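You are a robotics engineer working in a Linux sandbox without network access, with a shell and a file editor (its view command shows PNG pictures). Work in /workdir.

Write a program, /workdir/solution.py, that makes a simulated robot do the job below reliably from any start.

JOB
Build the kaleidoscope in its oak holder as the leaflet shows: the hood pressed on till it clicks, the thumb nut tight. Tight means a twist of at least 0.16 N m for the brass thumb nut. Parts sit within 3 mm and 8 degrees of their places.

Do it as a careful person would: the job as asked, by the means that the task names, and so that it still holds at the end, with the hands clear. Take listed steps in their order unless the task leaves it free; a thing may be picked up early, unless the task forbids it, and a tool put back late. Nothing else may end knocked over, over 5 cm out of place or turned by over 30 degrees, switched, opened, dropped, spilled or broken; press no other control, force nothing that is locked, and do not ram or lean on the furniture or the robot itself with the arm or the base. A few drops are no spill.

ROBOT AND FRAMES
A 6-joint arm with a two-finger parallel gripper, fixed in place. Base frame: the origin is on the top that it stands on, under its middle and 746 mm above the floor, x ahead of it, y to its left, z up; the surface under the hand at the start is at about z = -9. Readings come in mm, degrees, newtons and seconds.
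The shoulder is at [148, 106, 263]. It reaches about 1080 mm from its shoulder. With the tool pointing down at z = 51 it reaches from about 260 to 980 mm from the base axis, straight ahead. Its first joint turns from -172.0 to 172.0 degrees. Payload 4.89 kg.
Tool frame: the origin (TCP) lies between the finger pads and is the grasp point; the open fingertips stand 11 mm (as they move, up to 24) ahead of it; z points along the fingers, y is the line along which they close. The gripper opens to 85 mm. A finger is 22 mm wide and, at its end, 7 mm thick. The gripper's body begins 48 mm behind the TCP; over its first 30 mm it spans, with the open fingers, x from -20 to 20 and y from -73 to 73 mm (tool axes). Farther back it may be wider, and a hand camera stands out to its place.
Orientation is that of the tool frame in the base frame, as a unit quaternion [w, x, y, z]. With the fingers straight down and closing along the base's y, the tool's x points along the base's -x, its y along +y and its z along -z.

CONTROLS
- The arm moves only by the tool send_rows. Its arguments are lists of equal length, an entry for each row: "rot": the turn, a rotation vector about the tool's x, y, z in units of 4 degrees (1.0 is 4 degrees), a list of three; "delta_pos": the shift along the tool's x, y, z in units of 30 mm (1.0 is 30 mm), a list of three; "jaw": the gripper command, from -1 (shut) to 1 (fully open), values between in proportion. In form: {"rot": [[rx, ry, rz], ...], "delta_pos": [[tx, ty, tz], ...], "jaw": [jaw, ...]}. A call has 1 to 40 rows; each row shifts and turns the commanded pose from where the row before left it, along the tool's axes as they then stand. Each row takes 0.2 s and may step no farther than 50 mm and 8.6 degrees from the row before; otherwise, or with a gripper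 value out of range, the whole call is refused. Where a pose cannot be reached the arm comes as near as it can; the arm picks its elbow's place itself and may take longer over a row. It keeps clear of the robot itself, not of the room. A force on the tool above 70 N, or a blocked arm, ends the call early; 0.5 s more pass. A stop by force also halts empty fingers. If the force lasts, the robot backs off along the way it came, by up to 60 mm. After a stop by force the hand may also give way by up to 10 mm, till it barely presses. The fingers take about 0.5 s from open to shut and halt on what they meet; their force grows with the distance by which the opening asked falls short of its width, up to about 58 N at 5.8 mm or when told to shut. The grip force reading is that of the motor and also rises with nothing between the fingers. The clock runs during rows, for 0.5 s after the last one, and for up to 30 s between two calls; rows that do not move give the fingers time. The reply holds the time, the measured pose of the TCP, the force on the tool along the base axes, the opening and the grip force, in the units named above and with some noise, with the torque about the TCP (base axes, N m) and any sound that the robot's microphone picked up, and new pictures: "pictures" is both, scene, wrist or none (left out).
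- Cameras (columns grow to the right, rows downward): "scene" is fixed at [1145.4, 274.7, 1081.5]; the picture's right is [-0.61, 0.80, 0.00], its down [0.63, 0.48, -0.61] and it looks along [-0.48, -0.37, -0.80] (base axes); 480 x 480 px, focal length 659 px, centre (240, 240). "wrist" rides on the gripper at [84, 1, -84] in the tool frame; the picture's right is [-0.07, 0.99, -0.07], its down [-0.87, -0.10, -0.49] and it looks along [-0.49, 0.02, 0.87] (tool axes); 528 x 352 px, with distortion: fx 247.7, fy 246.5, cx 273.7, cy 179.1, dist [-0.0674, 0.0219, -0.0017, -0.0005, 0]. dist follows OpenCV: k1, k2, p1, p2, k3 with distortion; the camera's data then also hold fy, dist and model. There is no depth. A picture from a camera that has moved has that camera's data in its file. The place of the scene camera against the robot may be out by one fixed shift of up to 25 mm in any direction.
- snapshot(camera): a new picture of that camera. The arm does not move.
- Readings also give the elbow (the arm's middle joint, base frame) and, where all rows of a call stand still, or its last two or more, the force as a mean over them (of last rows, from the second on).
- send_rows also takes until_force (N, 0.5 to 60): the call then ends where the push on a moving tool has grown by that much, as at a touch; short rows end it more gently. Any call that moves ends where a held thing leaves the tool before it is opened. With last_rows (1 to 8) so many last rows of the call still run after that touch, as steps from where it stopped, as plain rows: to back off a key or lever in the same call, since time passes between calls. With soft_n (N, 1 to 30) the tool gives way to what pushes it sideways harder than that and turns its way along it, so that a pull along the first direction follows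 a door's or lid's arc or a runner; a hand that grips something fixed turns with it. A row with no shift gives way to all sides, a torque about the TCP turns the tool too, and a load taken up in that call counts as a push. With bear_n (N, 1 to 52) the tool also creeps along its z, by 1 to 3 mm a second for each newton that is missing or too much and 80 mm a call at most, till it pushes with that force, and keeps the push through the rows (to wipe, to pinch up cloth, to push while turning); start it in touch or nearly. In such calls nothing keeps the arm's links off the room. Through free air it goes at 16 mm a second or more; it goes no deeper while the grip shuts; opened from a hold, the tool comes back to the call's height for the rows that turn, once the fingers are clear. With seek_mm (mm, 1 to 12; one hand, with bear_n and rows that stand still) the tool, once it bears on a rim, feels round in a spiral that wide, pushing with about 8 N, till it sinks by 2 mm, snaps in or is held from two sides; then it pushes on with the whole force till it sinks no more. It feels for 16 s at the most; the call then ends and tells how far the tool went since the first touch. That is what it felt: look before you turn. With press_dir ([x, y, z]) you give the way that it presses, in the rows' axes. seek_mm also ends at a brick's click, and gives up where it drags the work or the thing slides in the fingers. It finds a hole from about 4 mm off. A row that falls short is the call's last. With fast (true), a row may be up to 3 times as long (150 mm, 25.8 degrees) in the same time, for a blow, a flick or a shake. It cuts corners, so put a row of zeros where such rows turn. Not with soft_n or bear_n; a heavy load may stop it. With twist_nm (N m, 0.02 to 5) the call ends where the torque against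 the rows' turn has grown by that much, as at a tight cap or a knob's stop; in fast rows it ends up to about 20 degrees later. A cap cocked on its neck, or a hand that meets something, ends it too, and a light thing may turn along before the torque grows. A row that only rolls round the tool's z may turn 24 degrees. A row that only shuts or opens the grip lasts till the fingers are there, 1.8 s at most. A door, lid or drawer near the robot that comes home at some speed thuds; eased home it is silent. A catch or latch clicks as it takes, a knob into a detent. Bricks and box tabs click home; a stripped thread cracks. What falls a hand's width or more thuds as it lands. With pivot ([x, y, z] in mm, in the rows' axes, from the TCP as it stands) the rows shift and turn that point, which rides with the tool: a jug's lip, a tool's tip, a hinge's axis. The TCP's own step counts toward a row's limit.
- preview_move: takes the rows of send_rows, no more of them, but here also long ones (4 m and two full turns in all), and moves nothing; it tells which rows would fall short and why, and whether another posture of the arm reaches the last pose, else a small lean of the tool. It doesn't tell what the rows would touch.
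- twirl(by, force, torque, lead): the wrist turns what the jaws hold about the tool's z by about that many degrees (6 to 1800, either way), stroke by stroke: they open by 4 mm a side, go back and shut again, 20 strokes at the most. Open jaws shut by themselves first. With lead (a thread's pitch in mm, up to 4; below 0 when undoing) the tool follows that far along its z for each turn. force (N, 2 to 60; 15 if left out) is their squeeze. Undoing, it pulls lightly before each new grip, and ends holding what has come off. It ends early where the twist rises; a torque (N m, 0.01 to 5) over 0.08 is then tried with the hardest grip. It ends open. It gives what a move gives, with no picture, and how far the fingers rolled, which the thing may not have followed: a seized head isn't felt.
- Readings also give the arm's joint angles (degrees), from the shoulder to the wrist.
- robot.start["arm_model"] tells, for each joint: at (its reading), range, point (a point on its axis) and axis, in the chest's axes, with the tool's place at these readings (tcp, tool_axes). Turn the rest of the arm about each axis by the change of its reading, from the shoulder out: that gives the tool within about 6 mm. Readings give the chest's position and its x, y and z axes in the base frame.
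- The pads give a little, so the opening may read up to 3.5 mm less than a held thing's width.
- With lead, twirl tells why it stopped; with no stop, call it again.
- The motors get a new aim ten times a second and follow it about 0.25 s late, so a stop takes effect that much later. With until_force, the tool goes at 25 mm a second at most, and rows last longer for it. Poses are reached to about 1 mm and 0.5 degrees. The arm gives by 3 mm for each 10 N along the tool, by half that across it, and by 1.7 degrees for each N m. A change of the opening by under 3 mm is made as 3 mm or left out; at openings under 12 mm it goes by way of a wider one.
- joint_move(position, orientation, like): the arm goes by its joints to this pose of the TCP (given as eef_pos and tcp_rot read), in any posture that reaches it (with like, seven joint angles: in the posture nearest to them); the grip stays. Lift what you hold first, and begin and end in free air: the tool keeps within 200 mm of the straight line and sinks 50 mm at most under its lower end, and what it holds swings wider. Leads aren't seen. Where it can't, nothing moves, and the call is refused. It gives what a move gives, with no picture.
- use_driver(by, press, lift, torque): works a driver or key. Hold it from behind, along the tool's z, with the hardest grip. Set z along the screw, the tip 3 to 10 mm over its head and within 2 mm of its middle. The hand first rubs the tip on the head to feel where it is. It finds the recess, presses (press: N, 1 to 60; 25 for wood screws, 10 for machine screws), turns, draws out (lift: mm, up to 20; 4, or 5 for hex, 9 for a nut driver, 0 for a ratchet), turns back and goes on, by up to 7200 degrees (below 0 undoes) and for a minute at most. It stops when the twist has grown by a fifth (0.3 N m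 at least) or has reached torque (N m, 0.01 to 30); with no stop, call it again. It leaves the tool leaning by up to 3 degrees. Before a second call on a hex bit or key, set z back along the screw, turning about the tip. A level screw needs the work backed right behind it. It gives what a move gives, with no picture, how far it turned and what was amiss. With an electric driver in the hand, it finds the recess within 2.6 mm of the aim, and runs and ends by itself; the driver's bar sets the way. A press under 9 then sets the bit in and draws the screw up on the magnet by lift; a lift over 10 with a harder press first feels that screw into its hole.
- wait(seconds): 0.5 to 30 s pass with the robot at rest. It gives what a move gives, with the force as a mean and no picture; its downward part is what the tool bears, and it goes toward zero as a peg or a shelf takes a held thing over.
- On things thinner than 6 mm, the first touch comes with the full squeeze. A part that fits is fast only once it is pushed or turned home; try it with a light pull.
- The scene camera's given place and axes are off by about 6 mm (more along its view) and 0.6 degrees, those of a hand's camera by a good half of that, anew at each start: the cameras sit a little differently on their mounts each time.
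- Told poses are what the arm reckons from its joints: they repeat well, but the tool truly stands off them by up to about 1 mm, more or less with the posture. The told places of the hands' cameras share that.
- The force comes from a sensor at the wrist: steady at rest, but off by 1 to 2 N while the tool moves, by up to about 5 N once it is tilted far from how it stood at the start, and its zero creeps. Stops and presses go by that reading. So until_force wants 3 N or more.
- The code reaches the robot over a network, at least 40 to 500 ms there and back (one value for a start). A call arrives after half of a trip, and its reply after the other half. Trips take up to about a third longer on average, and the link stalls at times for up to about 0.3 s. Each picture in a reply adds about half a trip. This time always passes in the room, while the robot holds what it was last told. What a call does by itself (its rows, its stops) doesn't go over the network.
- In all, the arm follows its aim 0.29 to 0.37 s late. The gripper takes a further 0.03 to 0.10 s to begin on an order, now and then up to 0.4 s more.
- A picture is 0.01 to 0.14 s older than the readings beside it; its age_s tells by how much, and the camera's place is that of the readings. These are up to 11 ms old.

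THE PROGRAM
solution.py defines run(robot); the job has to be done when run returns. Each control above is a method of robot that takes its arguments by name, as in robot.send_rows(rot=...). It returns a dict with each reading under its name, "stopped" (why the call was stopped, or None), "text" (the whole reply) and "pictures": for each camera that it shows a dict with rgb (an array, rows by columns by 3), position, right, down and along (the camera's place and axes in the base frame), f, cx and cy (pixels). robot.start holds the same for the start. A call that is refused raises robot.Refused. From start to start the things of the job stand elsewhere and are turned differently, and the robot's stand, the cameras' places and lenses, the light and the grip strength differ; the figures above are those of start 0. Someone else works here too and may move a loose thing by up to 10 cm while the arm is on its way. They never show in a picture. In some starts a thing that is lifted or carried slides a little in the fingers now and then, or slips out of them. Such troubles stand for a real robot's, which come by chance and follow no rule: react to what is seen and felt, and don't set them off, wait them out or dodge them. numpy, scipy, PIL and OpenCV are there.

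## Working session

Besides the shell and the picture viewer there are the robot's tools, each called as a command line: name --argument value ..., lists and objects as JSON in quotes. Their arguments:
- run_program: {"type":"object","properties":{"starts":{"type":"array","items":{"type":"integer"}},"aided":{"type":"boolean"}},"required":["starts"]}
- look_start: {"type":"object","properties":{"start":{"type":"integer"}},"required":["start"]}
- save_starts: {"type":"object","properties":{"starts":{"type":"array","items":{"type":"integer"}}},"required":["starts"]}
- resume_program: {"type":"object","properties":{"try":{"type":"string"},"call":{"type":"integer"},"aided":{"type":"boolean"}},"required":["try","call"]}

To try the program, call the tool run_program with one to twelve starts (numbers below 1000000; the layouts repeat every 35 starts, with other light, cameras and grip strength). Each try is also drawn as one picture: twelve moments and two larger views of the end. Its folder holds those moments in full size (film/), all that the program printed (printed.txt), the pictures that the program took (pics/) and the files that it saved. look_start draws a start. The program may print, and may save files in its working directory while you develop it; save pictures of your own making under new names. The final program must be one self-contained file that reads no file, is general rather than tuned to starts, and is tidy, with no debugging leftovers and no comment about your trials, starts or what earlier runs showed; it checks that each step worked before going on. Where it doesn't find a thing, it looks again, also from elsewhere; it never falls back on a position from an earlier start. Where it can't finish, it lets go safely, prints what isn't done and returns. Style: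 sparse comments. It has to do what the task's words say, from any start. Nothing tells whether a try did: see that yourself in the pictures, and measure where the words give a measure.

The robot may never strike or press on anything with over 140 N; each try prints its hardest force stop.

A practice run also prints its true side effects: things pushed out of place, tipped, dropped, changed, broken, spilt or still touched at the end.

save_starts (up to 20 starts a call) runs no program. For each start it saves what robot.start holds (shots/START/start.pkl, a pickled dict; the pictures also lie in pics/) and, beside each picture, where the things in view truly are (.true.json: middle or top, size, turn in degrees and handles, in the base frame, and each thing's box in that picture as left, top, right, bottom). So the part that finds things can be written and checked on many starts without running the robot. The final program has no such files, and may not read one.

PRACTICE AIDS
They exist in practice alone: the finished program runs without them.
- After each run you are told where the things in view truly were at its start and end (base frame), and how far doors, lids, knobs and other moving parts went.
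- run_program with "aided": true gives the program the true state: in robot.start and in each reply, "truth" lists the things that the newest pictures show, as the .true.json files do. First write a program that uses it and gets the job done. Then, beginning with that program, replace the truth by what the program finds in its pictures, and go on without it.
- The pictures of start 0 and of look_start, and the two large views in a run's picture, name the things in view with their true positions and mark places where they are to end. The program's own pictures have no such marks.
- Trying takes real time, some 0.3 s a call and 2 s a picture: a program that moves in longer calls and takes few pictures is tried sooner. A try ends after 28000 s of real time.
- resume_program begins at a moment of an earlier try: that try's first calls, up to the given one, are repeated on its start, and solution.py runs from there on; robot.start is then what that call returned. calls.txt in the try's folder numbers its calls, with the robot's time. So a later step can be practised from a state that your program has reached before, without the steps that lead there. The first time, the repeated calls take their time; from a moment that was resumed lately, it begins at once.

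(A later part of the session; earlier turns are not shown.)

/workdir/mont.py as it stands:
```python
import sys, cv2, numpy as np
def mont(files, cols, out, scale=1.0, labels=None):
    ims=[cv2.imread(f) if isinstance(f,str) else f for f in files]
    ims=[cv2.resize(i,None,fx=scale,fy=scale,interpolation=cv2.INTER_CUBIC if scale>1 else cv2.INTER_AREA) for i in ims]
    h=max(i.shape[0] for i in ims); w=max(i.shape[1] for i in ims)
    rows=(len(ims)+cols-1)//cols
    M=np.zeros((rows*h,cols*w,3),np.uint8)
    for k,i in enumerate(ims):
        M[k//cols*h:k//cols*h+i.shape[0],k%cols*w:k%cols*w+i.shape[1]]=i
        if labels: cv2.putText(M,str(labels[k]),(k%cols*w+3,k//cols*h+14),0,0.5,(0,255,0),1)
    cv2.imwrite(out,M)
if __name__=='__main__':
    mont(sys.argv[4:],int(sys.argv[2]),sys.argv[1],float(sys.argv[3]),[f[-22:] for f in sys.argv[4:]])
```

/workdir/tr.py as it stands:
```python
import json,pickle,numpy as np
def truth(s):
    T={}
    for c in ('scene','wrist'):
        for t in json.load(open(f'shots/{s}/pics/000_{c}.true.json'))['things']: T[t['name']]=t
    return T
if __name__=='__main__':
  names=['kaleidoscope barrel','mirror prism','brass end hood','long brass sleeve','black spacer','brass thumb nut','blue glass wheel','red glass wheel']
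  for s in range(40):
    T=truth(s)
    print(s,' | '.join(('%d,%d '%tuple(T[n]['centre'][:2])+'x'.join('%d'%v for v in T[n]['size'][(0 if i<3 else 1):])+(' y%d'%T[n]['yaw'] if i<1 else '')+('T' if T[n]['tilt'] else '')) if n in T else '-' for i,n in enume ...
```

```bash
cd /workdir; sed -i "s/, T\[names\[0\]\]\['foot_top_z'\])/, T[names[1]]['foot_top_z'][0])/" tr.py; python3 tr.py; python3 -c "
from tr import *
for s in range(40):
    d=pickle.load(open(f'shots/{s}/start.pkl','rb')); T=truth(s); L=T.get('kaleidoscope leaflet')
    from scipy.spatial.transform import Rotation as R
    q=d['tcp_rot'];Rm=R.from_quat(q[1:]+q[:1]).as_matrix();w=d['pictures']['wrist']
    print(s,d['eef_pos'],np.round(q,2),(Rm.T@(w['position']-d['eef_pos'])).round(),(Rm.T@w['along']).round(2),w['f'],w['rgb'].shape[:2],L and (L['centre'],L['size'],L['yaw']))
"
```

```text
0 506,-302 63x75x203 y176 | 631,-427 42x37x139 | 779,-156 64x56x21 | 578,-185 16x32 | 707,-430 18x9 | 623,-180 29x14 | 351,-199 105x16 | 417,-434 105x16 -9.0
1 - | 764,-259 40x35x149 | 771,-136 61x53x23 | 759,-308 16x34 | 764,-380 18x10 | 909,-384 27x15 | 583,-165 100x18 | 522,-379 100x18 0.0
2 584,-252 63x75x208 y-178 | 832,-238 42x37x142 | 598,-90 64x56x22 | 601,-318 16x32 | 776,-288 18x9 | 771,-387 29x15 | 452,-161 105x17 | 491,-347 105x17 -8.0
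3 - | 659,-89 39x34x134 | 801,-122 59x51x21 | 931,-227 15x31 | 543,-287 17x9 | 708,-271 26x14 | 474,-233 96x16 | 470,-83 96x16 -3.0
4 582,-244 61x73x223 y-174 | 620,-93 41x36x152 | 827,-371 62x54x23 | 517,-119 16x35 | 728,-184 18x10 | 731,-294 28x16 | 477,-373 102x18 | 367,-107 102x18 -10.0
5 535,-303 62x74x206 y176 | 477,-436 42x36x141 | 634,-243 63x55x22 | 666,-329 16x32 | 483,-400 18x9 | 708,-433 28x15 | 375,-233 103x17 | 330,-370 103x17 -7.0
6 730,146 63x76x225 y-142 | 826,10 43x37x154 | 862,213 65x56x24 | 688,347 17x35 | 623,127 19x10 | 936,274 29x16 | 596,-104 106x18 | 498,55 106x18 0.0
7 - | 921,-281 40x35x134 | 714,-101 62x53x21 | 925,-107 16x30 | 769,-285 18x9 | 957,-202 28x14 | 552,-83 100x16 | 524,-389 100x16 -6.0
8 641,-306 62x74x209 y178 | 771,-436 41x36x143 | 695,-442 63x55x22 | 648,-192 16x32 | 878,-274 18x9 | 717,-269 28x15 | 493,-98 103x17 | 412,-401 103x17 -1.0
9 683,-350 53x63x176 y174 | 628,-241 35x31x120 | 841,-170 54x47x19 | 566,-205 14x27 | 772,-437 16x8 | 818,-416 24x12 | 508,-147 88x14 | 519,-409 88x14 -5.0
10 - | 801,-421 36x32x119 | 761,-159 55x48x18 | 746,-261 14x27 | 650,-178 16x8 | 797,-334 25x12 | 534,-129 90x14 | 417,-267 90x14 -2.0
11 584,-280 53x64x199 y178 | 445,-268 36x31x136 | 791,-100 54x47x21 | 751,-302 14x31 | 596,-388 16x9 | 557,-206 24x14 | 446,-179 89x16 | 359,-361 89x16 -8.0
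12 533,-262 58x70x205 y178 | 575,-346 39x34x140 | 835,-208 60x52x22 | 578,-398 15x32 | 449,-200 17x9 | 513,-403 27x14 | 338,-321 97x16 | 460,-83 97x16 -5.0
13 723,-358 59x70x217 y174 | 876,-354 39x34x148 | 622,-156 60x52x23 | 975,-295 15x34 | 755,-442 17x10 | 645,-311 27x15 | 823,-194 98x17 | 524,-386 98x17 -7.0
14 571,-240 62x75x221 y-173 | 876,-190 42x36x151 | 752,-294 64x55x23 | 704,-185 16x34 | 688,-253 18x10 | 775,-209 29x16 | 369,-307 104x18 | 556,-21 104x18 -9.0
15 300,-654 62x75x202 y141 | 386,-767 42x36x138 | 450,-611 64x55x21 | 267,-792 16x31 | 488,-486 18x9 | 516,-700 29x14 | 229,-433 104x16 | 80,-603 104x16 -6.0
16 573,-342 57x68x188 y174 | 698,-388 38x33x129 | 825,-377 58x50x20 | 583,-253 15x29 | 721,-271 17x9 | 489,-410 26x13 | 470,-189 95x15 | 404,-397 95x15 -5.0
17 672,-308 56x67x182 y177 | 875,-276 38x33x124 | 787,-307 57x50x19 | 842,-153 15x28 | 777,-222 16x8 | 707,-240 26x13 | 498,-253 93x15 | 525,-393 93x15 -6.0
18 610,-233 55x66x190 y-176 | 645,-367 37x32x130 | 654,-137 57x49x20 | 562,-365 14x30 | 683,-334 16x9 | 835,-332 25x13 | 508,-86 92x15 | 408,-309 92x15 -2.0
19 - | 826,-159 43x37x150 | 698,-66 65x56x23 | 976,-300 17x34 | 834,-318 19x10 | 882,-292 29x15 | 569,-308 106x18 | 491,-118 106x18 -8.0
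20 253,-653 64x77x210 y137 | 448,-925 43x38x143 | 137,-756 66x57x22 | 243,-757 17x33 | 87,-559 19x9 | 558,-631 30x15 | 381,-537 108x17 | 284,-408 108x17 -3.0
21 229,-678 56x67x174 y132 | 236,-844 37x32x119 | 134,-686 57x49x18 | 328,-901 15x27 | 467,-804 16x8 | 204,-776 26x12 | 209,-510 93x14 | 364,-598 93x14 0.0
22 249,-678 61x74x219 y135 | 270,-552 41x36x149 | 384,-848 63x54x23 | 517,-654 16x34 | 235,-754 18x10 | 322,-813 28x15 | 185,-442 103x18 | 356,-601 103x18 -8.0
23 - | 858,-308 38x33x139 | 981,-252 58x50x22 | 934,-162 15x32 | 854,-135 17x9 | 829,60 26x14 | 621,-3 94x16 | 651,-306 94x16 -3.0
24 544,-304 60x72x210 y180 | 923,-345 40x35x144 | 823,-366 62x53x22 | 812,-176 16x33 | 730,-382 18x10 | 755,-248 28x15 | 396,-166 100x17 | 496,-417 100x17 -3.0
25 - | 795,-461 41x35x137 | 547,-98 62x54x21 | 708,-329 16x31 | 446,-261 18x9 | 524,-224 28x14 | 495,-399 101x16 | 376,-381 101x16 -1.0
26 - | 884,-473 41x36x145 | 690,-255 63x54x22 | 833,-123 16x33 | 836,-337 18x10 | 775,-439 28x15 | 654,-145 102x17 | 462,-398 102x17 0.0
27 304,-246 57x68x183 y-179 | 564,-213 38x33x125 | 294,-55 58x50x19 | 257,-180 15x29 | 400,-290 17x8 | 494,-415 26x13 | 104,-291 95x15 | 245,-351 95x15 -4.0
28 - | 281,-664 43x37x142 | 290,-312 65x56x22 | 404,-438 17x32 | 181,-362 19x9 | 339,-185 29x15 | 395,-534 106x17 | 159,-514 106x17 -2.0
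29 649,-350 62x75x221 y176 | 686,-466 42x36x151 | 789,-241 64x55x23 | 873,-423 16x34 | 553,-311 18x10 | 626,-227 29x16 | 489,-162 104x18 | 433,-375 104x18 -4.0
30 722,-319 62x74x223 y179 | 890,-246 42x36x152 | 919,-381 63x55x24 | 598,-315 16x35 | 647,-242 18x10 | 883,-157 28x16 | 575,-450 103x18 | 484,-228 103x18 -2.0
31 - | 584,-349 41x35x135 | 714,-389 62x54x21 | 713,-319 16x31 | 797,-480 18x9 | 521,-204 28x14 | 301,-334 101x16 | 623,-143 101x16 -8.0
32 528,-308 53x64x179 y175 | 753,-425 36x31x123 | 568,-445 55x47x19 | 702,-278 14x28 | 731,-235 16x8 | 683,-346 24x13 | 371,-236 89x14 | 381,-381 89x14 -2.0
33 148,548 62x75x202 y44 | -13,594 42x36x138 | 153,410 64x55x21 | 287,473 16x31 | 7,505 18x9 | 6,357 28x14 | 304,716 104x16 | 372,520 104x16 -3.0
34 740,266 57x69x185 y-140 | 838,334 39x33x127 | 792,149 59x51x20 | 581,362 15x29 | 911,426 17x8 | 851,197 26x13 | 653,77 96x15 | 487,239 96x15 -1.0
35 506,-302 63x75x203 y176 | 631,-427 42x37x139 | 779,-156 64x56x21 | 578,-185 16x32 | 707,-430 18x9 | 623,-180 29x14 | 351,-199 105x16 | 417,-434 105x16 -9.0
36 644,-324 60x72x218 y174 | 764,-259 40x35x149 | 771,-136 61x53x23 | 759,-308 16x34 | 764,-380 18x10 | 909,-384 27x15 | 583,-165 100x18 | 522,-379 100x18 0.0
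37 584,-252 63x75x208 y-178 | 832,-238 42x37x142 | 598,-90 64x56x22 | 601,-318 16x32 | 776,-288 18x9 | 771,-387 29x15 | 452,-161 105x17 | 491,-347 105x17 -8.0
38 654,-188 58x69x196 y-174 | 659,-89 39x34x134 | 801,-122 59x51x21 | 931,-227 15x31 | 543,-287 17x9 | 708,-271 26x14 | 474,-233 96x16 | 470,-83 96x16 -3.0
39 583,-244 61x73x223 y-174 | 620,-92 41x36x152 | 828,-371 62x54x23 | 517,-119 16x35 | 728,-184 18x10 | 731,-294 28x16 | 477,-373 102x18 | 367,-106 102x18 -10.0
0 [556.5, -239.6, 409.3] [ 0. -0.  1.  0.] [ 84.   1. -83.] [-0.49  0.02  0.87] 247.7 (352, 528) None
1 [242.5, -494.1, 342.9] [0. 0. 1. 0.] [ 76.   2. -82.] [-0.5   0.03  0.86] 260.5 (352, 528) None
2 [516.6, -371.3, 390.5] [ 0. -0.  1.  0.] [ 83.  -2. -83.] [-0.39  0.05  0.92] 268.6 (352, 528) ([593.0, -529.0, 132.0], [421.0, 192.0, 279.0], -178.0)
3 [353.9, -466.2, 384.6] [0. 0. 1. 0.] [ 80.  -5. -83.] [-0.43  0.03  0.9 ] 242.6 (352, 528) None
4 [254.2, -422.0, 313.9] [0. 0. 1. 0.] [ 86.   6. -86.] [-0.39  0.06  0.92] 240.0 (352, 528) None
5 [458.0, -216.4, 330.4] [ 0.  0.  1. -0.] [ 84.   3. -81.] [-0.47  0.    0.88] 251.8 (352, 528) None
6 [619.6, -23.9, 364.3] [0. 0. 1. 0.] [ 76.   4. -81.] [-0.5   0.03  0.87] 237.4 (352, 528) ([923.0, -100.0, 153.0], [446.0, 218.0, 306.0], -140.0)
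7 [306.8, -375.4, 408.6] [0. 0. 1. 0.] [ 78.  -4. -78.] [-0.5   0.02  0.87] 256.1 (352, 528) ([555.0, -569.0, 139.0], [459.0, 211.0, 290.0], -175.0)
8 [427.1, -265.7, 370.1] [0. 0. 1. 0.] [ 78.   3. -81.] [-0.39 -0.04  0.92] 255.7 (352, 528) None
9 [485.0, -175.1, 312.1] [0. 0. 1. 0.] [ 82.  -5. -80.] [-0.5  -0.04  0.86] 219.4 (352, 528) None
10 [286.2, -499.2, 365.3] [0. 0. 1. 0.] [ 82.  -6. -83.] [-0.4  -0.02  0.92] 255.6 (352, 528) ([526.0, -522.0, 120.0], [387.0, 168.0, 243.0], 172.0)
11 [400.4, -273.7, 309.6] [0. 0. 1. 0.] [ 83.  -2. -83.] [-0.43  0.03  0.9 ] 239.3 (352, 528) ([541.0, -545.0, 110.0], [402.0, 182.0, 238.0], 175.0)
12 [514.3, -220.4, 336.8] [ 0.  0.  1. -0.] [ 83.  -5. -84.] [-0.4   0.01  0.91] 259.9 (352, 528) ([522.0, -539.0, 119.0], [396.0, 180.0, 247.0], 178.0)
13 [396.3, -301.1, 342.3] [ 0.  0.  1. -0.] [ 81.  -2. -86.] [-0.47 -0.02  0.88] 249.3 (352, 528) None
14 [522.4, -202.9, 313.9] [0. 0. 1. 0.] [ 82.   0. -83.] [-0.43 -0.04  0.9 ] 266.2 (352, 528) ([588.0, -572.0, 124.0], [417.0, 214.0, 266.0], -173.0)
15 [-25.9, -573.1, 342.4] [0. 0. 1. 0.] [ 82.  -1. -82.] [-0.42 -0.06  0.91] 260.3 (352, 528) ([65.0, -884.0, 122.0], [460.0, 215.0, 258.0], 141.0)
16 [438.6, -471.0, 351.8] [ 0. -0.  1.  0.] [ 84.   5. -80.] [-0.45 -0.01  0.89] 233.7 (352, 528) ([541.0, -640.0, 113.0], [387.0, 195.0, 236.0], 174.0)
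17 [538.8, -188.3, 304.6] [ 0.  0.  1. -0.] [ 75.  -6. -79.] [-0.47  0.05  0.88] 237.3 (352, 528) None
18 [509.6, -118.3, 356.0] [0. 0. 1. 0.] [ 77.   2. -80.] [-0.47 -0.03  0.88] 235.2 (352, 528) None
19 [376.1, -375.4, 395.9] [0. 0. 1. 0.] [ 80.   5. -80.] [-0.46  0.07  0.88] 260.4 (352, 528) None
20 [47.9, -443.4, 322.9] [0. 0. 1. 0.] [ 80.   4. -79.] [-0.5   0.07  0.86] 246.1 (352, 528) None
21 [-142.2, -763.0, 278.9] [ 0. -0.  1. -0.] [ 84.  -2. -84.] [-0.42  0.06  0.9 ] 242.7 (352, 528) ([-8.0, -826.0, 118.0], [395.0, 188.0, 238.0], 130.0)
22 [63.0, -533.1, 395.9] [0. 0. 1. 0.] [ 82.   0. -82.] [-0.43  0.03  0.9 ] 227.1 (352, 528) ([17.0, -821.0, 125.0], [405.0, 201.0, 266.0], 140.0)
23 [485.0, -341.5, 369.7] [0. 0. 1. 0.] [ 82.   5. -82.] [-0.44  0.    0.9 ] 268.8 (352, 528) None
24 [630.8, -17.2, 314.4] [0. 0. 1. 0.] [ 75.  -4. -79.] [-0.39 -0.06  0.92] 234.7 (352, 528) None
25 [584.2, 108.0, 366.9] [ 0.  0.  1. -0.] [ 84.   1. -85.] [-0.36 -0.05  0.93] 251.7 (352, 528) None
26 [256.7, -364.1, 399.3] [0. 0. 1. 0.] [ 76.   0. -80.] [-0.49  0.02  0.87] 237.2 (352, 528) None
27 [573.9, -167.4, 400.4] [0. 0. 1. 0.] [ 81.   3. -85.] [-0.45  0.06  0.89] 210.8 (352, 528) None
28 [544.1, -152.8, 402.8] [0. 0. 1. 0.] [ 76.  -4. -81.] [-0.38 -0.04  0.93] 265.1 (352, 528) ([589.0, -424.0, 143.0], [426.0, 200.0, 292.0], -87.0)
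29 [612.3, -41.4, 399.1] [ 0. -0.  1. -0.] [ 85.  -2. -82.] [-0.48  0.01  0.88] 222.3 (352, 528) None
30 [577.3, 12.8, 326.4] [-0.  0.  1.  0.] [ 86.  -1. -86.] [-0.44 -0.06  0.89] 270.8 (352, 528) None
31 [200.6, -596.2, 348.4] [0. 0. 1. 0.] [ 83.   2. -80.] [-0.39 -0.01  0.92] 261.1 (352, 528) ([482.0, -593.0, 138.0], [461.0, 212.0, 291.0], -180.0)
32 [317.0, -303.7, 366.2] [ 0.  0.  1. -0.] [ 75.   1. -80.] [-0.45  0.06  0.89] 236.3 (352, 528) ([413.0, -588.0, 115.0], [368.0, 192.0, 235.0], 171.0)
33 [232.1, 510.1, 386.6] [0. 0. 1. 0.] [ 85.   2. -82.] [-0.36 -0.06  0.93] 220.4 (352, 528) None
34 [545.5, 254.4, 358.7] [0. 0. 1. 0.] [ 83.  -1. -82.] [-0.47  0.02  0.88] 212.2 (352, 528) None
35 [486.9, -152.6, 306.4] [ 0. -0.  1.  0.] [ 80.   3. -86.] [-0.36 -0.07  0.93] 260.5 (352, 528) None
36 [523.7, -269.8, 325.2] [ 0. -0.  1. -0.] [ 82.  -5. -79.] [-0.49 -0.02  0.87] 278.7 (352, 528) ([595.0, -614.0, 128.0], [460.0, 190.0, 256.0], 174.0)
37 [511.8, -51.8, 365.0] [-0. -0.  1.  0.] [ 76.  -2. -84.] [-0.47 -0.03  0.88] 293.0 (352, 528) None
38 [520.5, -245.1, 339.4] [ 0.  0.  1. -0.] [ 84.  -2. -85.] [-0.38  0.07  0.92] 235.9 (352, 528) ([708.0, -464.0, 133.0], [389.0, 194.0, 273.0], -167.0)
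39 [555.8, -154.1, 349.6] [ 0. -0.  1.  0.] [ 86.  -2. -83.] [-0.49 -0.06  0.87] 241.2 (352, 528) None
```

```bash
cd /workdir; cat > base_explore.py <<'E'
import numpy as np, cv2, pickle
from scipy.spatial.transform import Rotation as Rot

def down(heading, pitch=0.0):
    R = Rot.from_euler('z', heading, degrees=True) * Rot.from_euler('y', -pitch, degrees=True) * Rot.from_euler('y', 180, degrees=True)
    return R.as_matrix()

class Arm:
    def __init__(s, robot):
        s.r = robot; s.last = robot.start; s.sync(); s.jaw = 1.0; s.log=[]; s.T={}
        s.note(robot.start)
    def note(s, r):
        for t in r.get('truth') or []: s.T[t['name']]=t
    def sync(s):
        s.p = np.array(s.last['eef_pos'], float); q = s.last['tcp_rot']
        s.R = Rot.from_quat([*q[1:], q[0]]).as_matrix()
    def go(s, p, R=None, step=45., jaw=None, **kw):
        R = s.R if R is None else R
        if jaw is not None: s.jaw=jaw
        p=np.array(p,float)
        rv = Rot.from_matrix(s.R.T @ R).as_rotvec(degrees=True)
        n = int(max(1, np.ceil(np.linalg.norm(p - s.p) / step), np.ceil(np.linalg.norm(rv) / 8.4)))
        d = (p - s.p) / n; rows=[]; Rc=s.R
        for i in range(n):
            rows.append(((rv / n / 4).tolist(), (Rc.T @ d / 30).tolist()))
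            Rc = Rc @ Rot.from_rotvec(rv / n, degrees=True).as_matrix()
        for i in range(0,n,40):
            c=rows[i:i+40]
            s.last = s.r.send_rows(rot=[a for a,b in c], delta_pos=[b for a,b in c], jaw=[s.jaw]*len(c), **kw)
        s.p=p; s.R=R
        print('go',p.round(1),'->',s.last['eef_pos'],s.last['stopped'],s.last['joint angles'],s.last['ft_force'])
        return s.last
    def snap(s,cam='wrist'):
        r=s.r.snapshot(camera=cam); s.log.append(r); s.note(r); return r
    def save(s):
        pickle.dump(s.log,open('log.pkl','wb'))
E
cat base_explore.py > solution.py; cat >> solution.py <<'E'
def run(robot):
    a=Arm(robot)
    print(robot.start.get('truth'))
    L=np.array([593,-529,132.])
    a.go([593,-330,330],down(-88,20)); print(a.last['text']); print(a.snap()['text'])
    for dx in (140,0,-140):
        a.go([593+dx,-490,210],down(-88,25)); a.snap()
    for dx in (-140,0,140):
        a.go([593+dx,-440,120],down(-88,10)); a.snap()
    a.go([700,-400,300],down(-88,0))
    B=np.array([584,-252,0.])
    a.go(B+[0,0,240],down(-88,0));a.snap()
    a.go(B+[0,-50,240],down(-88,0));a.snap()
    a.go(B+[0,70,240],down(-88,0))
    a.go(B+[0,80,130],down(-88,30));a.snap()
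    a.go(B+[0,80,250],down(-88,0))
    a.go(B+[-80,-20,250],down(0,0));a.snap()
    a.go(B+[-70,-20,140],down(0,40));a.snap()
    a.go(B+[-70,-20,300],down(0,0))
    a.save()
E
```

```text
(no output)
```

run_program --starts '[2]' --aided true

```text
start 2: the program ran to its end; ended at 29 s after 28 calls; force stops 0; side effects: none; picture: runs/003_start2/film.png
truly, at the start (base frame, mm): mirror prism middle [832.0, -238.0, 63.0], turned 58.0 degrees; long brass sleeve middle [601.0, -318.0, 8.0], turned -104.0 degrees; blue glass wheel middle [452.0, -161.0, 1.0], turned -113.0 degrees; black spacer middle [776.0, -288.0, -3.0], turned 49.0 degrees; red glass wheel middle [491.0, -347.0, 1.0], turned 115.0 degrees; brass end hood middle [598.0, -90.0, 3.0], turned -7.0 degrees; brass thumb nut middle [771.0, -387.0, 0.0], turned 144.0 degrees; kaleidoscope barrel middle [584.0, -252.0, 107.0], turned -178.0 degrees; kaleidoscope leaflet middle [593.0, -529.0, 132.0], turned -178.0 degrees; copper patina bottle middle [732.0, -167.0, 67.0], turned -163.0 degrees
truly, at the end (base frame, mm): mirror prism middle [832.0, -238.0, 63.0], turned 58.0 degrees; long brass sleeve middle [601.0, -318.0, 8.0], turned -104.0 degrees; blue glass wheel middle [452.0, -161.0, 1.0], turned -113.0 degrees; black spacer middle [776.0, -288.0, -3.0], turned 49.0 degrees; red glass wheel middle [491.0, -347.0, 1.0], turned 115.0 degrees; brass end hood middle [598.0, -90.0, 3.0], turned -7.0 degrees; brass thumb nut middle [771.0, -387.0, 0.0], turned 144.0 degrees; kaleidoscope barrel middle [584.0, -252.0, 107.0], turned -178.0 degrees; copper patina bottle middle [732.0, -167.0, 67.0], turned -163.0 degrees; kaleidoscope leaflet middle [593.0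, -529.0, 132.0], turned -178.0 degrees; orange glass petal middle [277.0, -215.0, 2.0], turned -128.0 degrees; purple glass petal middle [256.0, -313.0, 2.0], turned -125.0 degrees; pink glass lozenge middle [276.0, -403.0, 2.0], turned 139.0 degrees
, 'yaw': -178.0, 'tilt': 0, 'foot_top_z': [-8.0, 271.0]}, {'name': 'copper patina bottle', 'centre': [732.0, -167.0, 67.0], 'size': [59.0, 59.0, 150.0], 'yaw': -163.0, 'tilt': 0, 'foot_top_z': [-8.0, 142.0]}]
go [ 593. -330.  330.] -> [592.6, -330.2, 329.5] None [-38.2, 14.4, 0.0, 96.6, 124.3, 105.3, 48.2] [-0.6, -0.1, 0.7]
time_s: 2.9
eef_pos: [592.6, -330.2, 329.5]
tcp_rot: [0.125, 0.685, 0.707, -0.122]
ft_force: [-0.6, -0.1, 0.7]
wrist_torque: [0.04, -0.09, 0.04]
opening: 85.1
grasp_force: 0.2
joint angles: [-38.2, 14.4, 0.0, 96.6, 124.3, 105.3, 48.2]
elbow: [148.0, -59.9, 675.0]
joints allow a turn about the tool's z of: [120.0, -220.0]
chest position: [0.2, 0.1, 263.2]
chest axes: [[1.0, 0.0, 0.0], [0.0, 1.0, 0.0], [0.0, 0.0, 1.0]]
taken
go [ 733. -490.  210.] -> [732.6, -490.5, 209.6] None [-40.1, 46.5, 0.0, 66.8, 130.2, 108.4, 45.3] [-1.0, 0.3, 0.5]
go [ 593. -490.  210.] -> [592.4, -490.0, 209.8] None [-48.1, 32.4, 0.0, 92.9, 145.0, 105.7, 37.1] [-0.6, -0.2, -0.1]
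go [ 453. -490.  210.] -> [452.7, -489.9, 209.6] None [-59.0, 21.2, 0.0, 111.9, 155.3, 101.8, 26.6] [-0.4, 0.5, -0.2]
go [ 453. -440.  120.] -> [452.1, -439.9, 120.3] None [-59.4, 26.5, 0.0, 113.5, 149.0, 94.8, 28.3] [-0.6, 0.0, 0.2]
go [ 593. -440.  120.] -> [592.7, -440.1, 120.1] None [-48.5, 37.0, 0.0, 94.1, 138.9, 96.5, 39.2] [-0.3, 0.1, 0.0]
go [ 733. -440.  120.] -> [732.6, -440.5, 119.5] None [-40.5, 50.2, 0.0, 68.7, 125.7, 97.5, 47.1] [-0.8, 0.2, 0.2]
go [ 700. -400.  300.] -> [699.8, -400.3, 300.2] None [-42.2, 36.9, 0.0, 62.0, 98.9, 90.1, 45.7] [-0.4, 0.3, -0.6]
go [ 584. -252.  240.] -> [583.6, -252.0, 239.8] None [-39.1, 16.6, 0.0, 102.2, 118.9, 90.0, 48.9] [0.2, 0.5, 0.2]
go [ 584. -302.  240.] -> [583.5, -302.2, 240.1] None [-42.8, 19.5, 0.0, 98.0, 117.5, 89.9, 45.1] [-0.1, 0.5, -0.3]
go [ 584. -182.  240.] -> [583.4, -182.0, 239.9] None [-33.1, 13.2, 0.0, 106.6, 119.9, 90.1, 54.8] [-0.8, -0.2, -0.1]
go [ 584. -172.  130.] -> [583.4, -172.1, 130.8] None [-20.6, 26.2, 0.0, 119.8, 158.3, 117.4, 64.4] [-1.3, -0.5, 0.2]
go [ 584. -172.  250.] -> [584.0, -172.1, 250.4] None [-32.1, 12.2, 0.0, 106.2, 118.5, 90.3, 55.8] [0.0, 0.0, -0.5]
go [ 504. -272.  250.] -> [503.7, -272.2, 249.9] None [-46.5, 8.2, 0.0, 111.1, 119.4, 90.0, -46.4] [0.5, 0.7, -0.4]
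go [ 514. -272.  140.] -> [514.2, -272.5, 140.3] None [-61.7, 21.5, 0.0, 138.7, 181.8, 55.7, -54.9] [-0.8, -0.3, -0.1]
go [ 514. -272.  300.] -> [513.6, -271.5, 300.7] None [-45.6, 6.2, 0.0, 105.3, 111.6, 90.0, -45.3] [-0.4, 0.5, 0.1]
```

```bash
cd /workdir; ls runs/* runs/003_start2/pics; cat runs/003_start2/calls.txt | head -8; f=(runs/003_start2/pics/*wrist.png); python3 mont.py tmp/a.png 3 1.2 ${f[@]:0:9}; python3 mont.py tmp/b.png 2 1.8 ${f[@]: -5}
```

```text
runs/003_start2:
calls.txt
film
film.png
log.pkl
pics
printed.txt
solution.py

runs/003_start2/pics:
000_scene.json
000_scene.png
000_wrist.json
000_wrist.png
002_wrist.json
002_wrist.png
004_wrist.json
004_wrist.png
007_wrist.json
007_wrist.png
009_wrist.json
009_wrist.png
011_wrist.json
011_wrist.png
014_wrist.json
014_wrist.png
016_wrist.json
016_wrist.png
020_wrist.json
020_wrist.png
022_wrist.json
022_wrist.png
025_wrist.json
025_wrist.png
029_wrist.json
029_wrist.png
031_wrist.json
031_wrist.png
1 2.9 s send_rows
2 3.0 s snapshot
3 5.0 s send_rows
4 5.0 s snapshot
5 6.6 s send_rows
6 6.7 s snapshot
7 8.3 s send_rows
8 8.3 s snapshot
```

View /workdir/tmp/a.png

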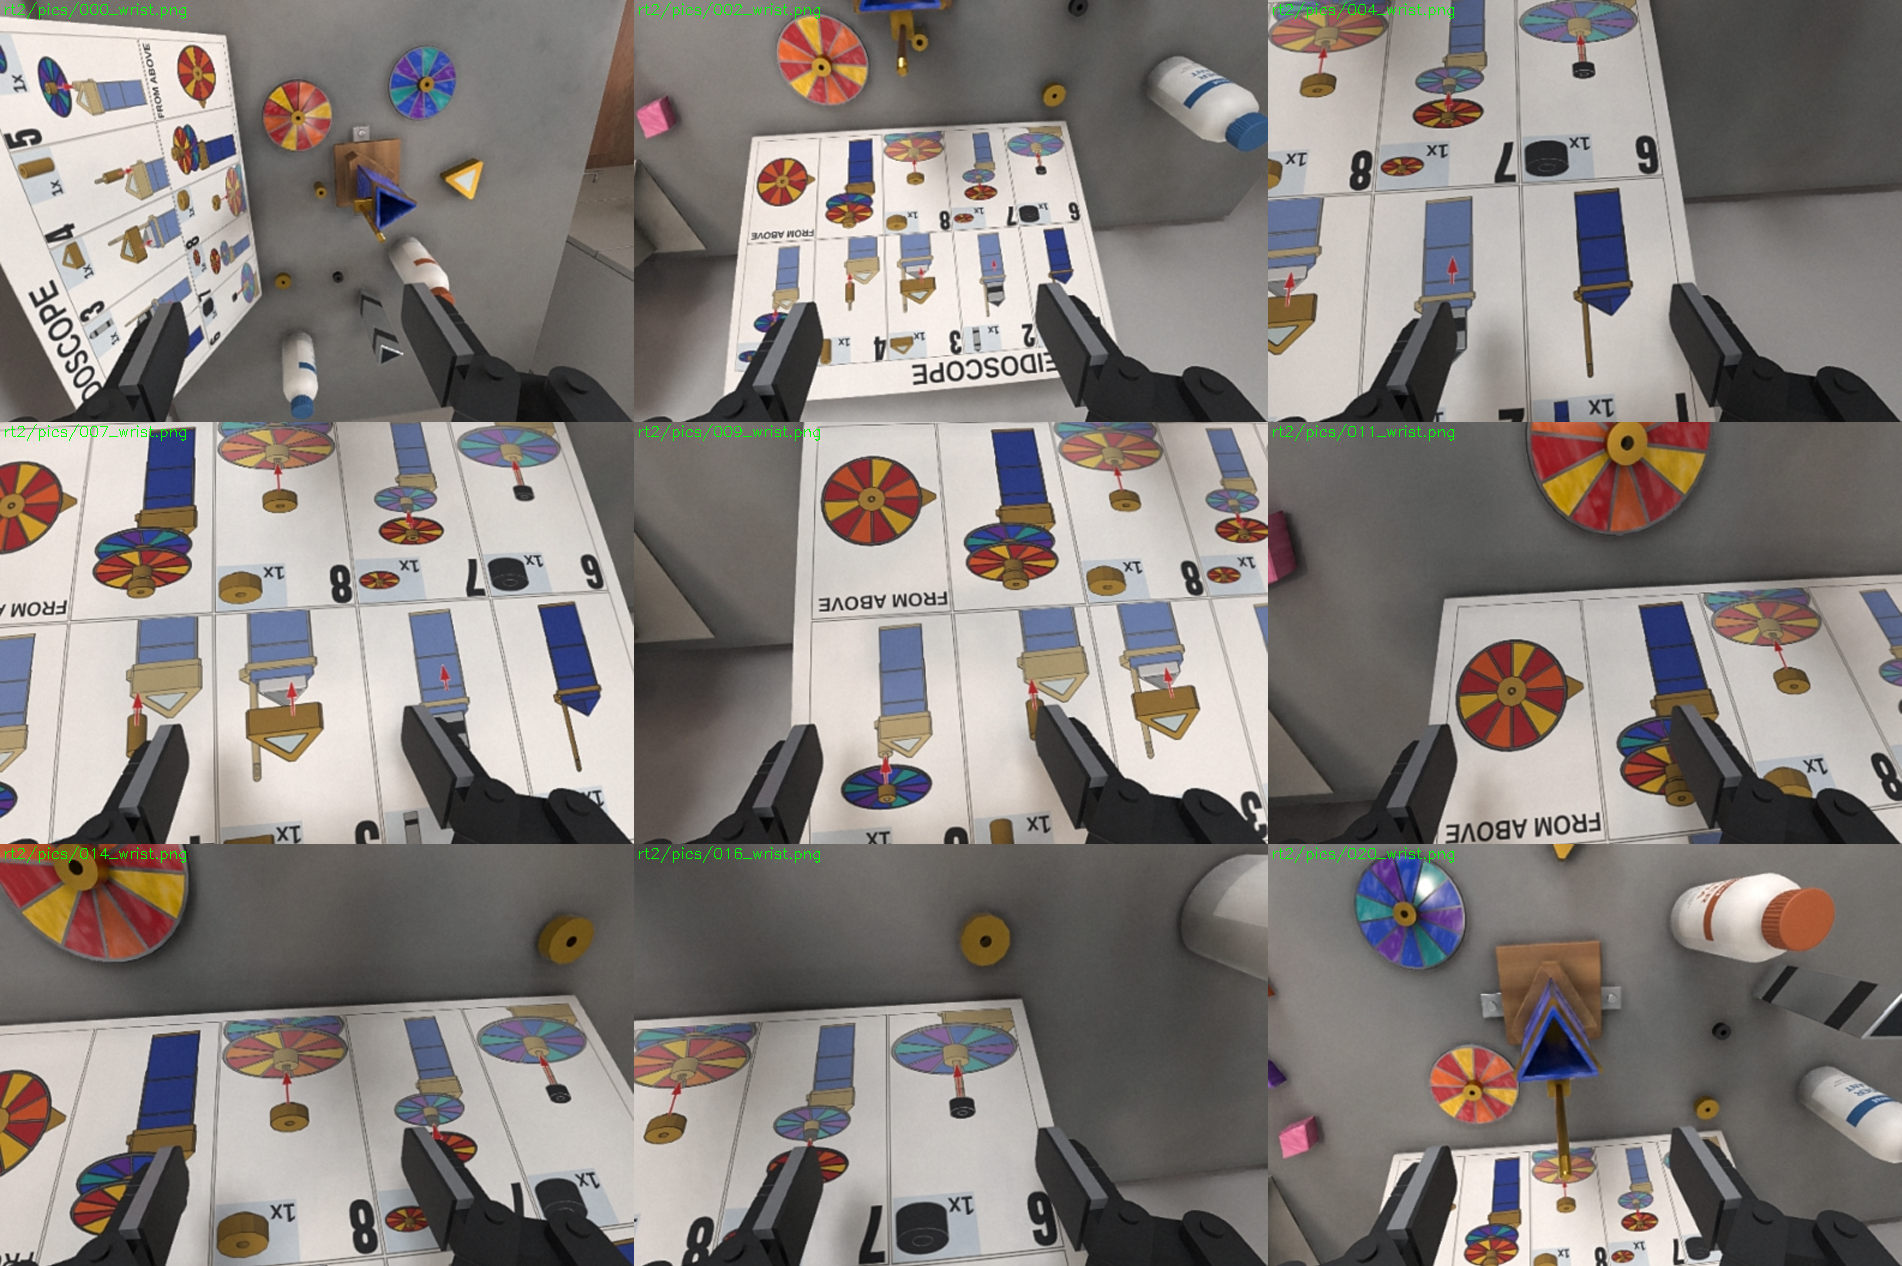

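View /workdir/tmp/b.png

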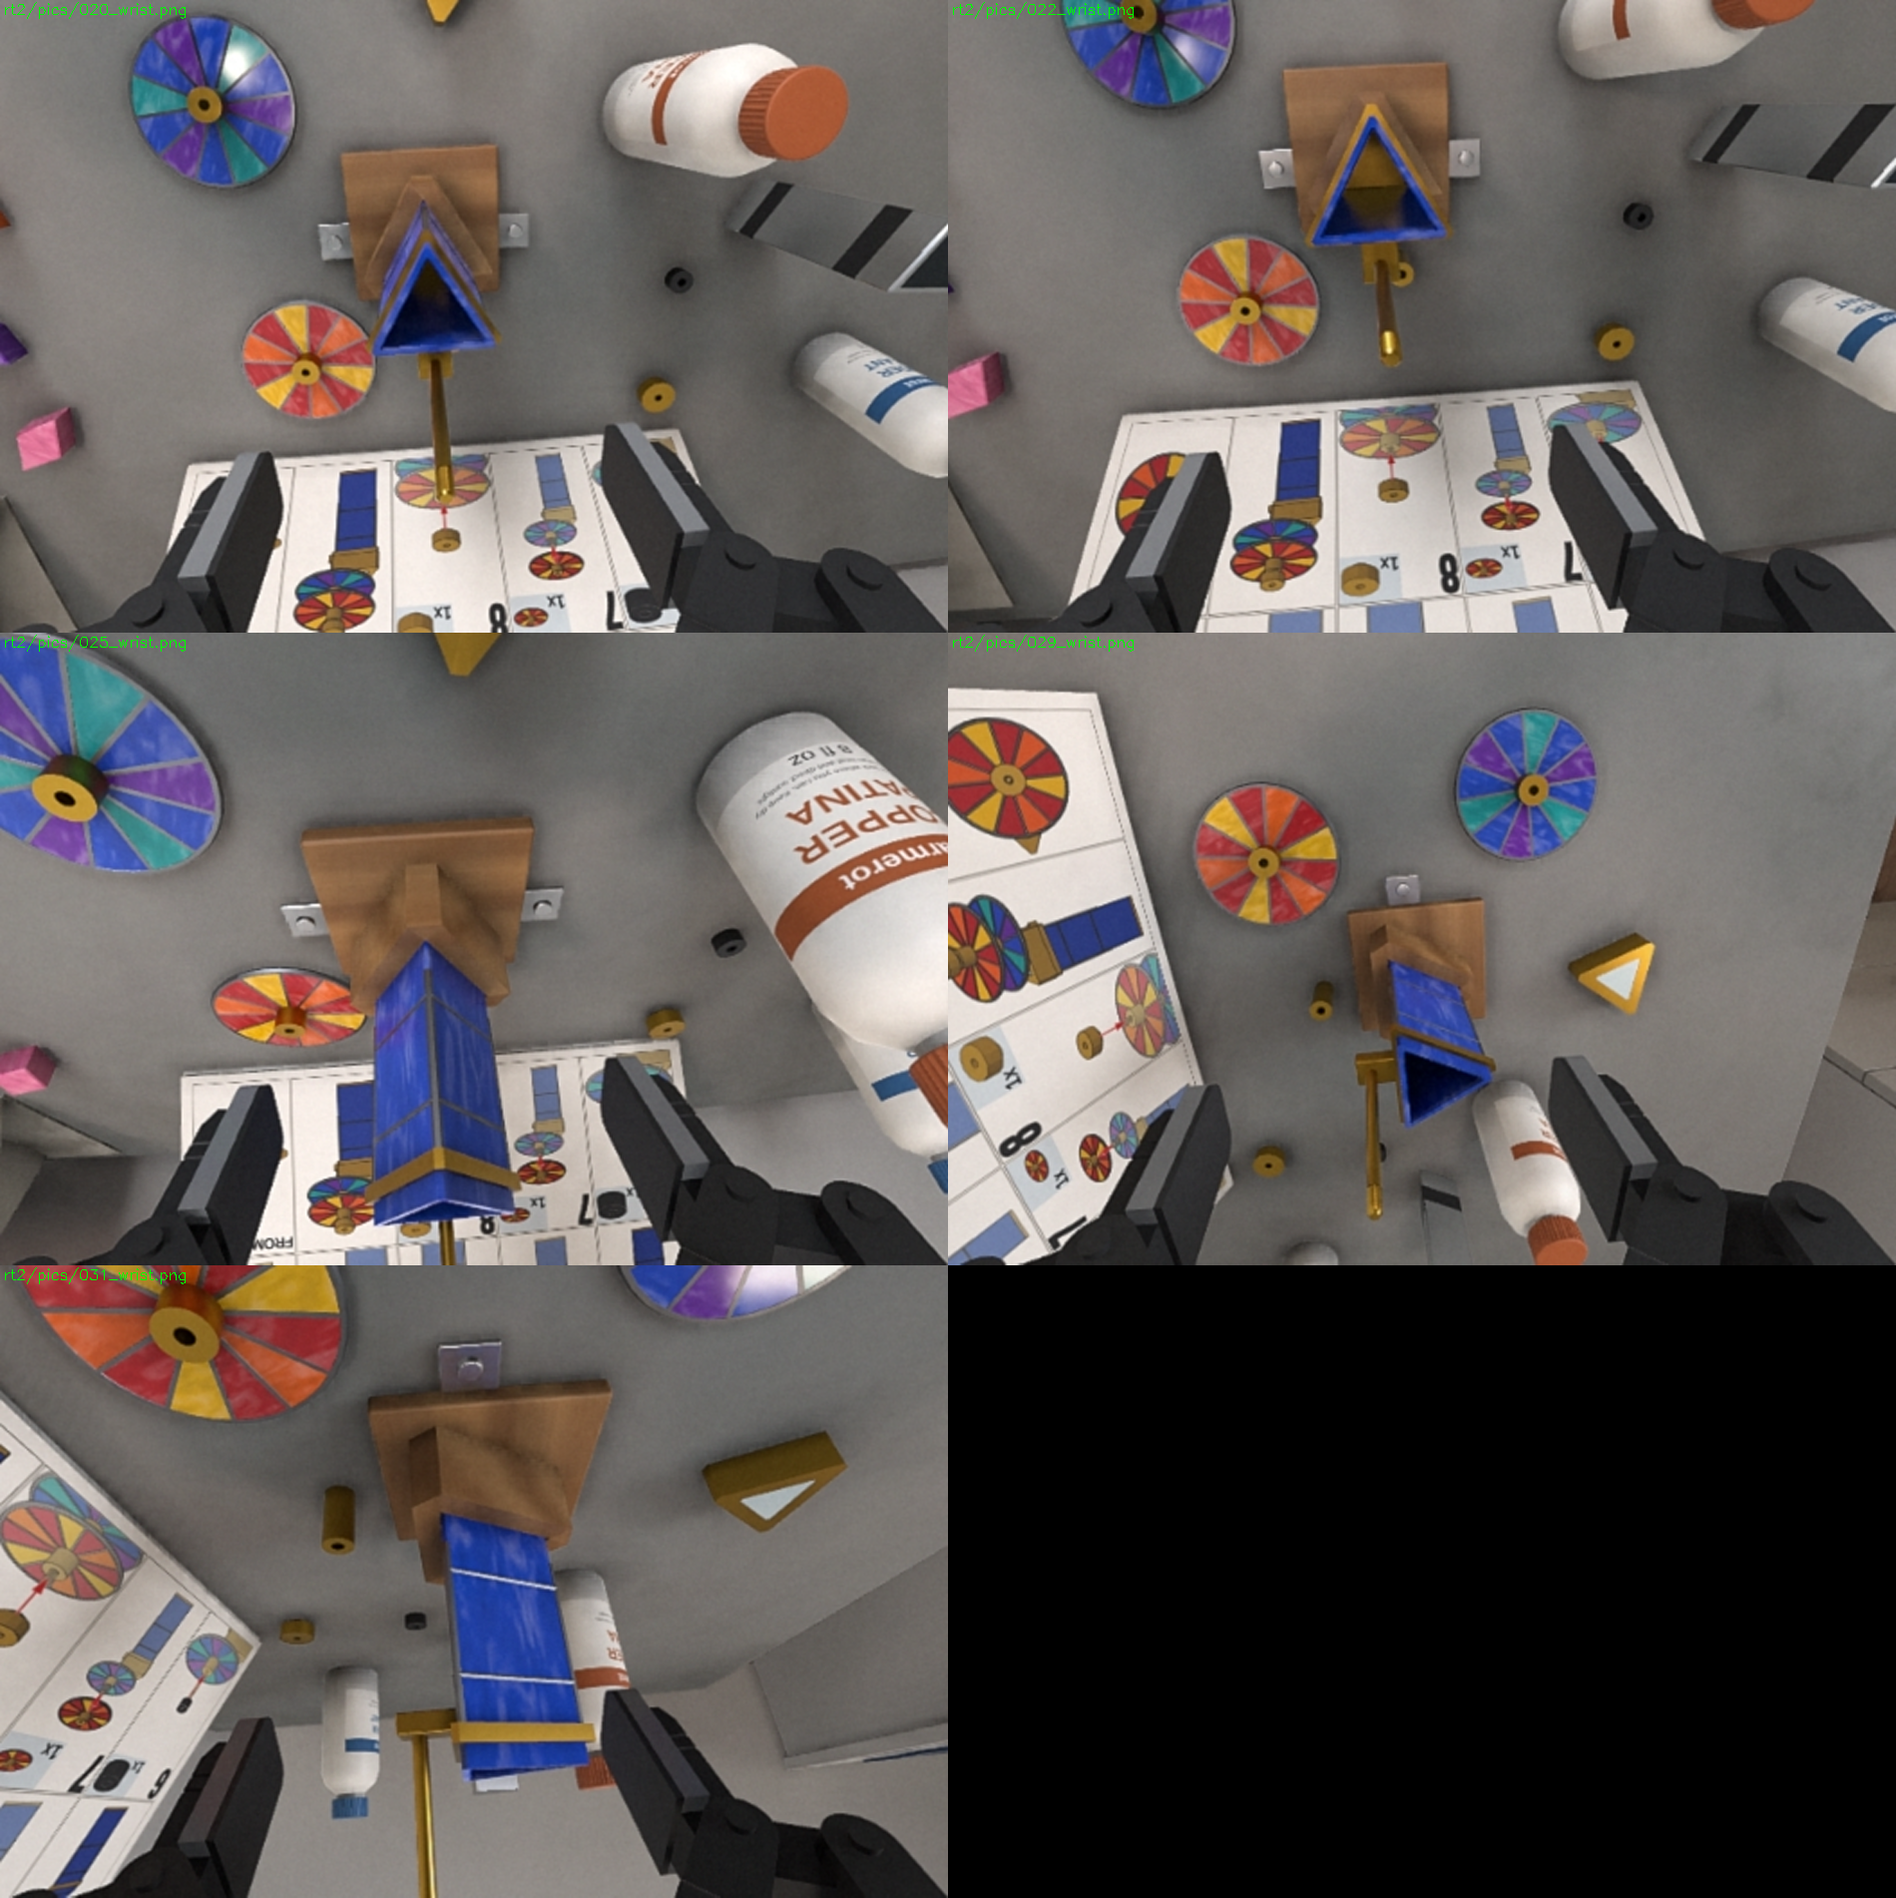

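View /workdir/runs/003_start2/film.png

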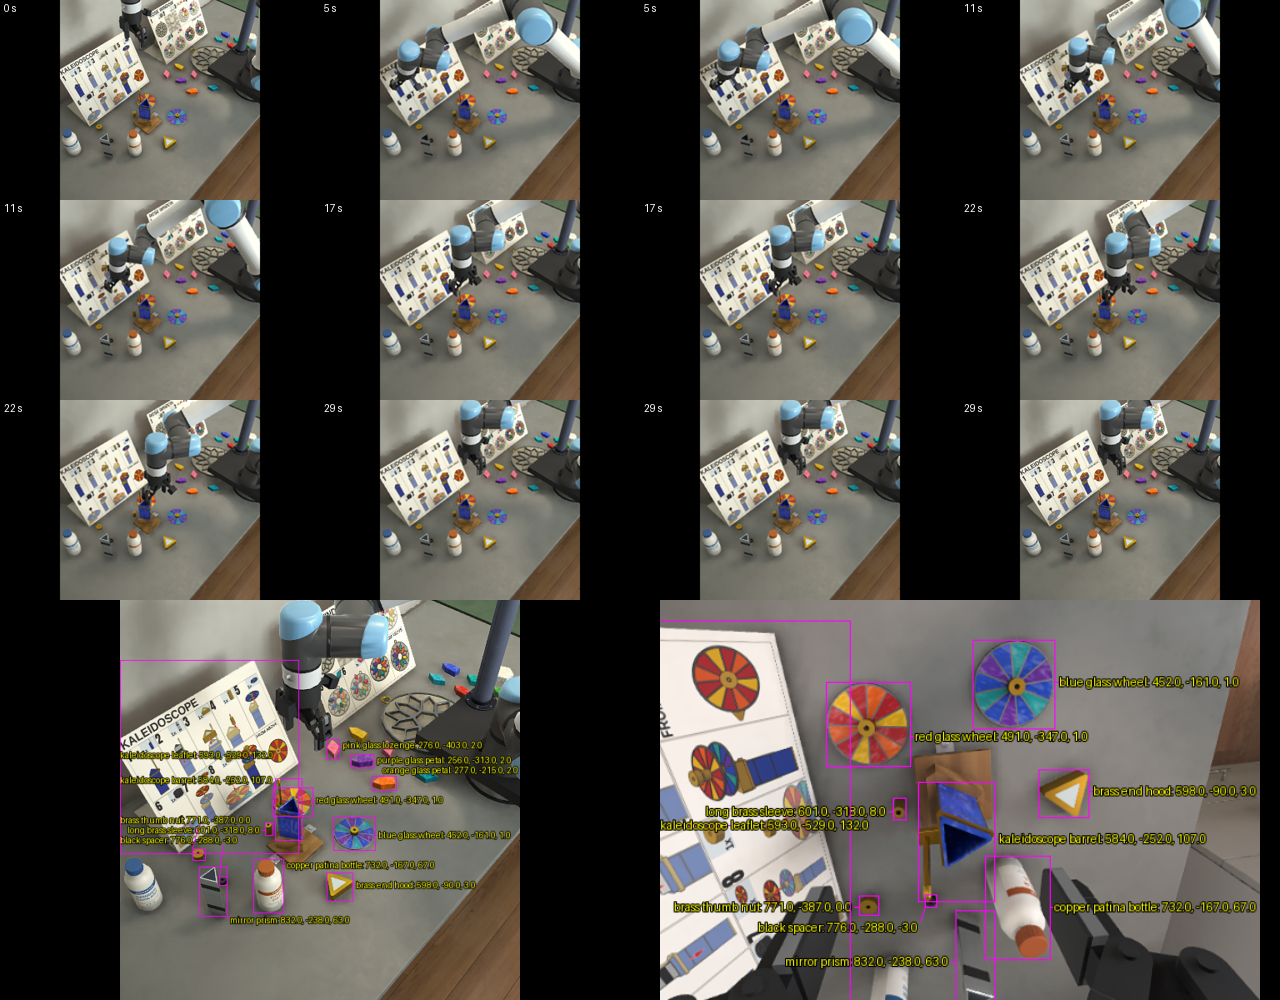

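```bash
cd /workdir
python3 -c "
import pickle
L=pickle.load(open('runs/003_start2/log.pkl','rb'))
r=L[0]
print({k:v for k,v in r.items() if k not in('pictures','truth')})
print({k:v for k,v in r['pictures']['wrist'].items() if k!='rgb'})
from tr import *
names=['kaleidoscope barrel','mirror prism','brass end hood','long brass sleeve','black spacer','brass thumb nut','blue glass wheel']
A=[]
for s in range(35):
    T=truth(s)
    if names[0] not in T: continue
    sc=T[names[-1]]['size'][0]/100; h=T[names[0]]['size'][2]/205
    A.append([np.array(T[n]['size'])/[sc,sc,h] for n in names]+[[sc,h,(T[names[0]]['foot_top_z'][0]-T[names[1]]['foot_top_z'][0])/h]])
A=np.array(A); print(A.mean(0).round(2)); print(A.std(0).round(2)); print(A[:,-1].min(0),A[:,-1].max(0), (A[:,-1,1]/A[:,-1,0]).min(),(A[:,-1,1]/A[:,-1,0]).max())
"

```

```text
{'stopped': None, 'text': 'taken', 'taken': ''}
{'position': array([ 587.3, -224.3,  379.4]), 'right': array([0.9963, 0.0157, 0.085 ]), 'down': array([-0.046 , -0.735 ,  0.6765]), 'along': array([ 0.073 , -0.6779, -0.7315]), 'f': 268.6, 'cx': 253.5, 'cy': 170.3, 'fy': 268.6, 'dist': array([-0.0538,  0.0109, -0.0008,  0.0011,  0.    ]), 'model': 'radial', 'age_s': 0.029}
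[[ 59.83  71.8  205.  ]
 [ 40.22  34.89 140.11]
 [ 61.32  53.05  21.6 ]
 [ 15.62  15.62  31.88]
 [ 17.56  17.56   9.2 ]
 [ 27.47  27.47  14.46]
 [100.   100.    16.49]
 [  0.99   0.99  10.17]]
[[0.32 0.25 0.  ]
 [0.34 0.28 0.35]
 [0.34 0.33 0.3 ]
 [0.27 0.27 0.33]
 [0.3  0.3  0.27]
 [0.35 0.35 0.31]
 [0.   0.   0.27]
 [0.06 0.08 0.37]]
[0.88       0.84878049 9.42528736] [ 1.08        1.09756098 11.20218579] 0.9126671911880408 1.0907097835023294
```

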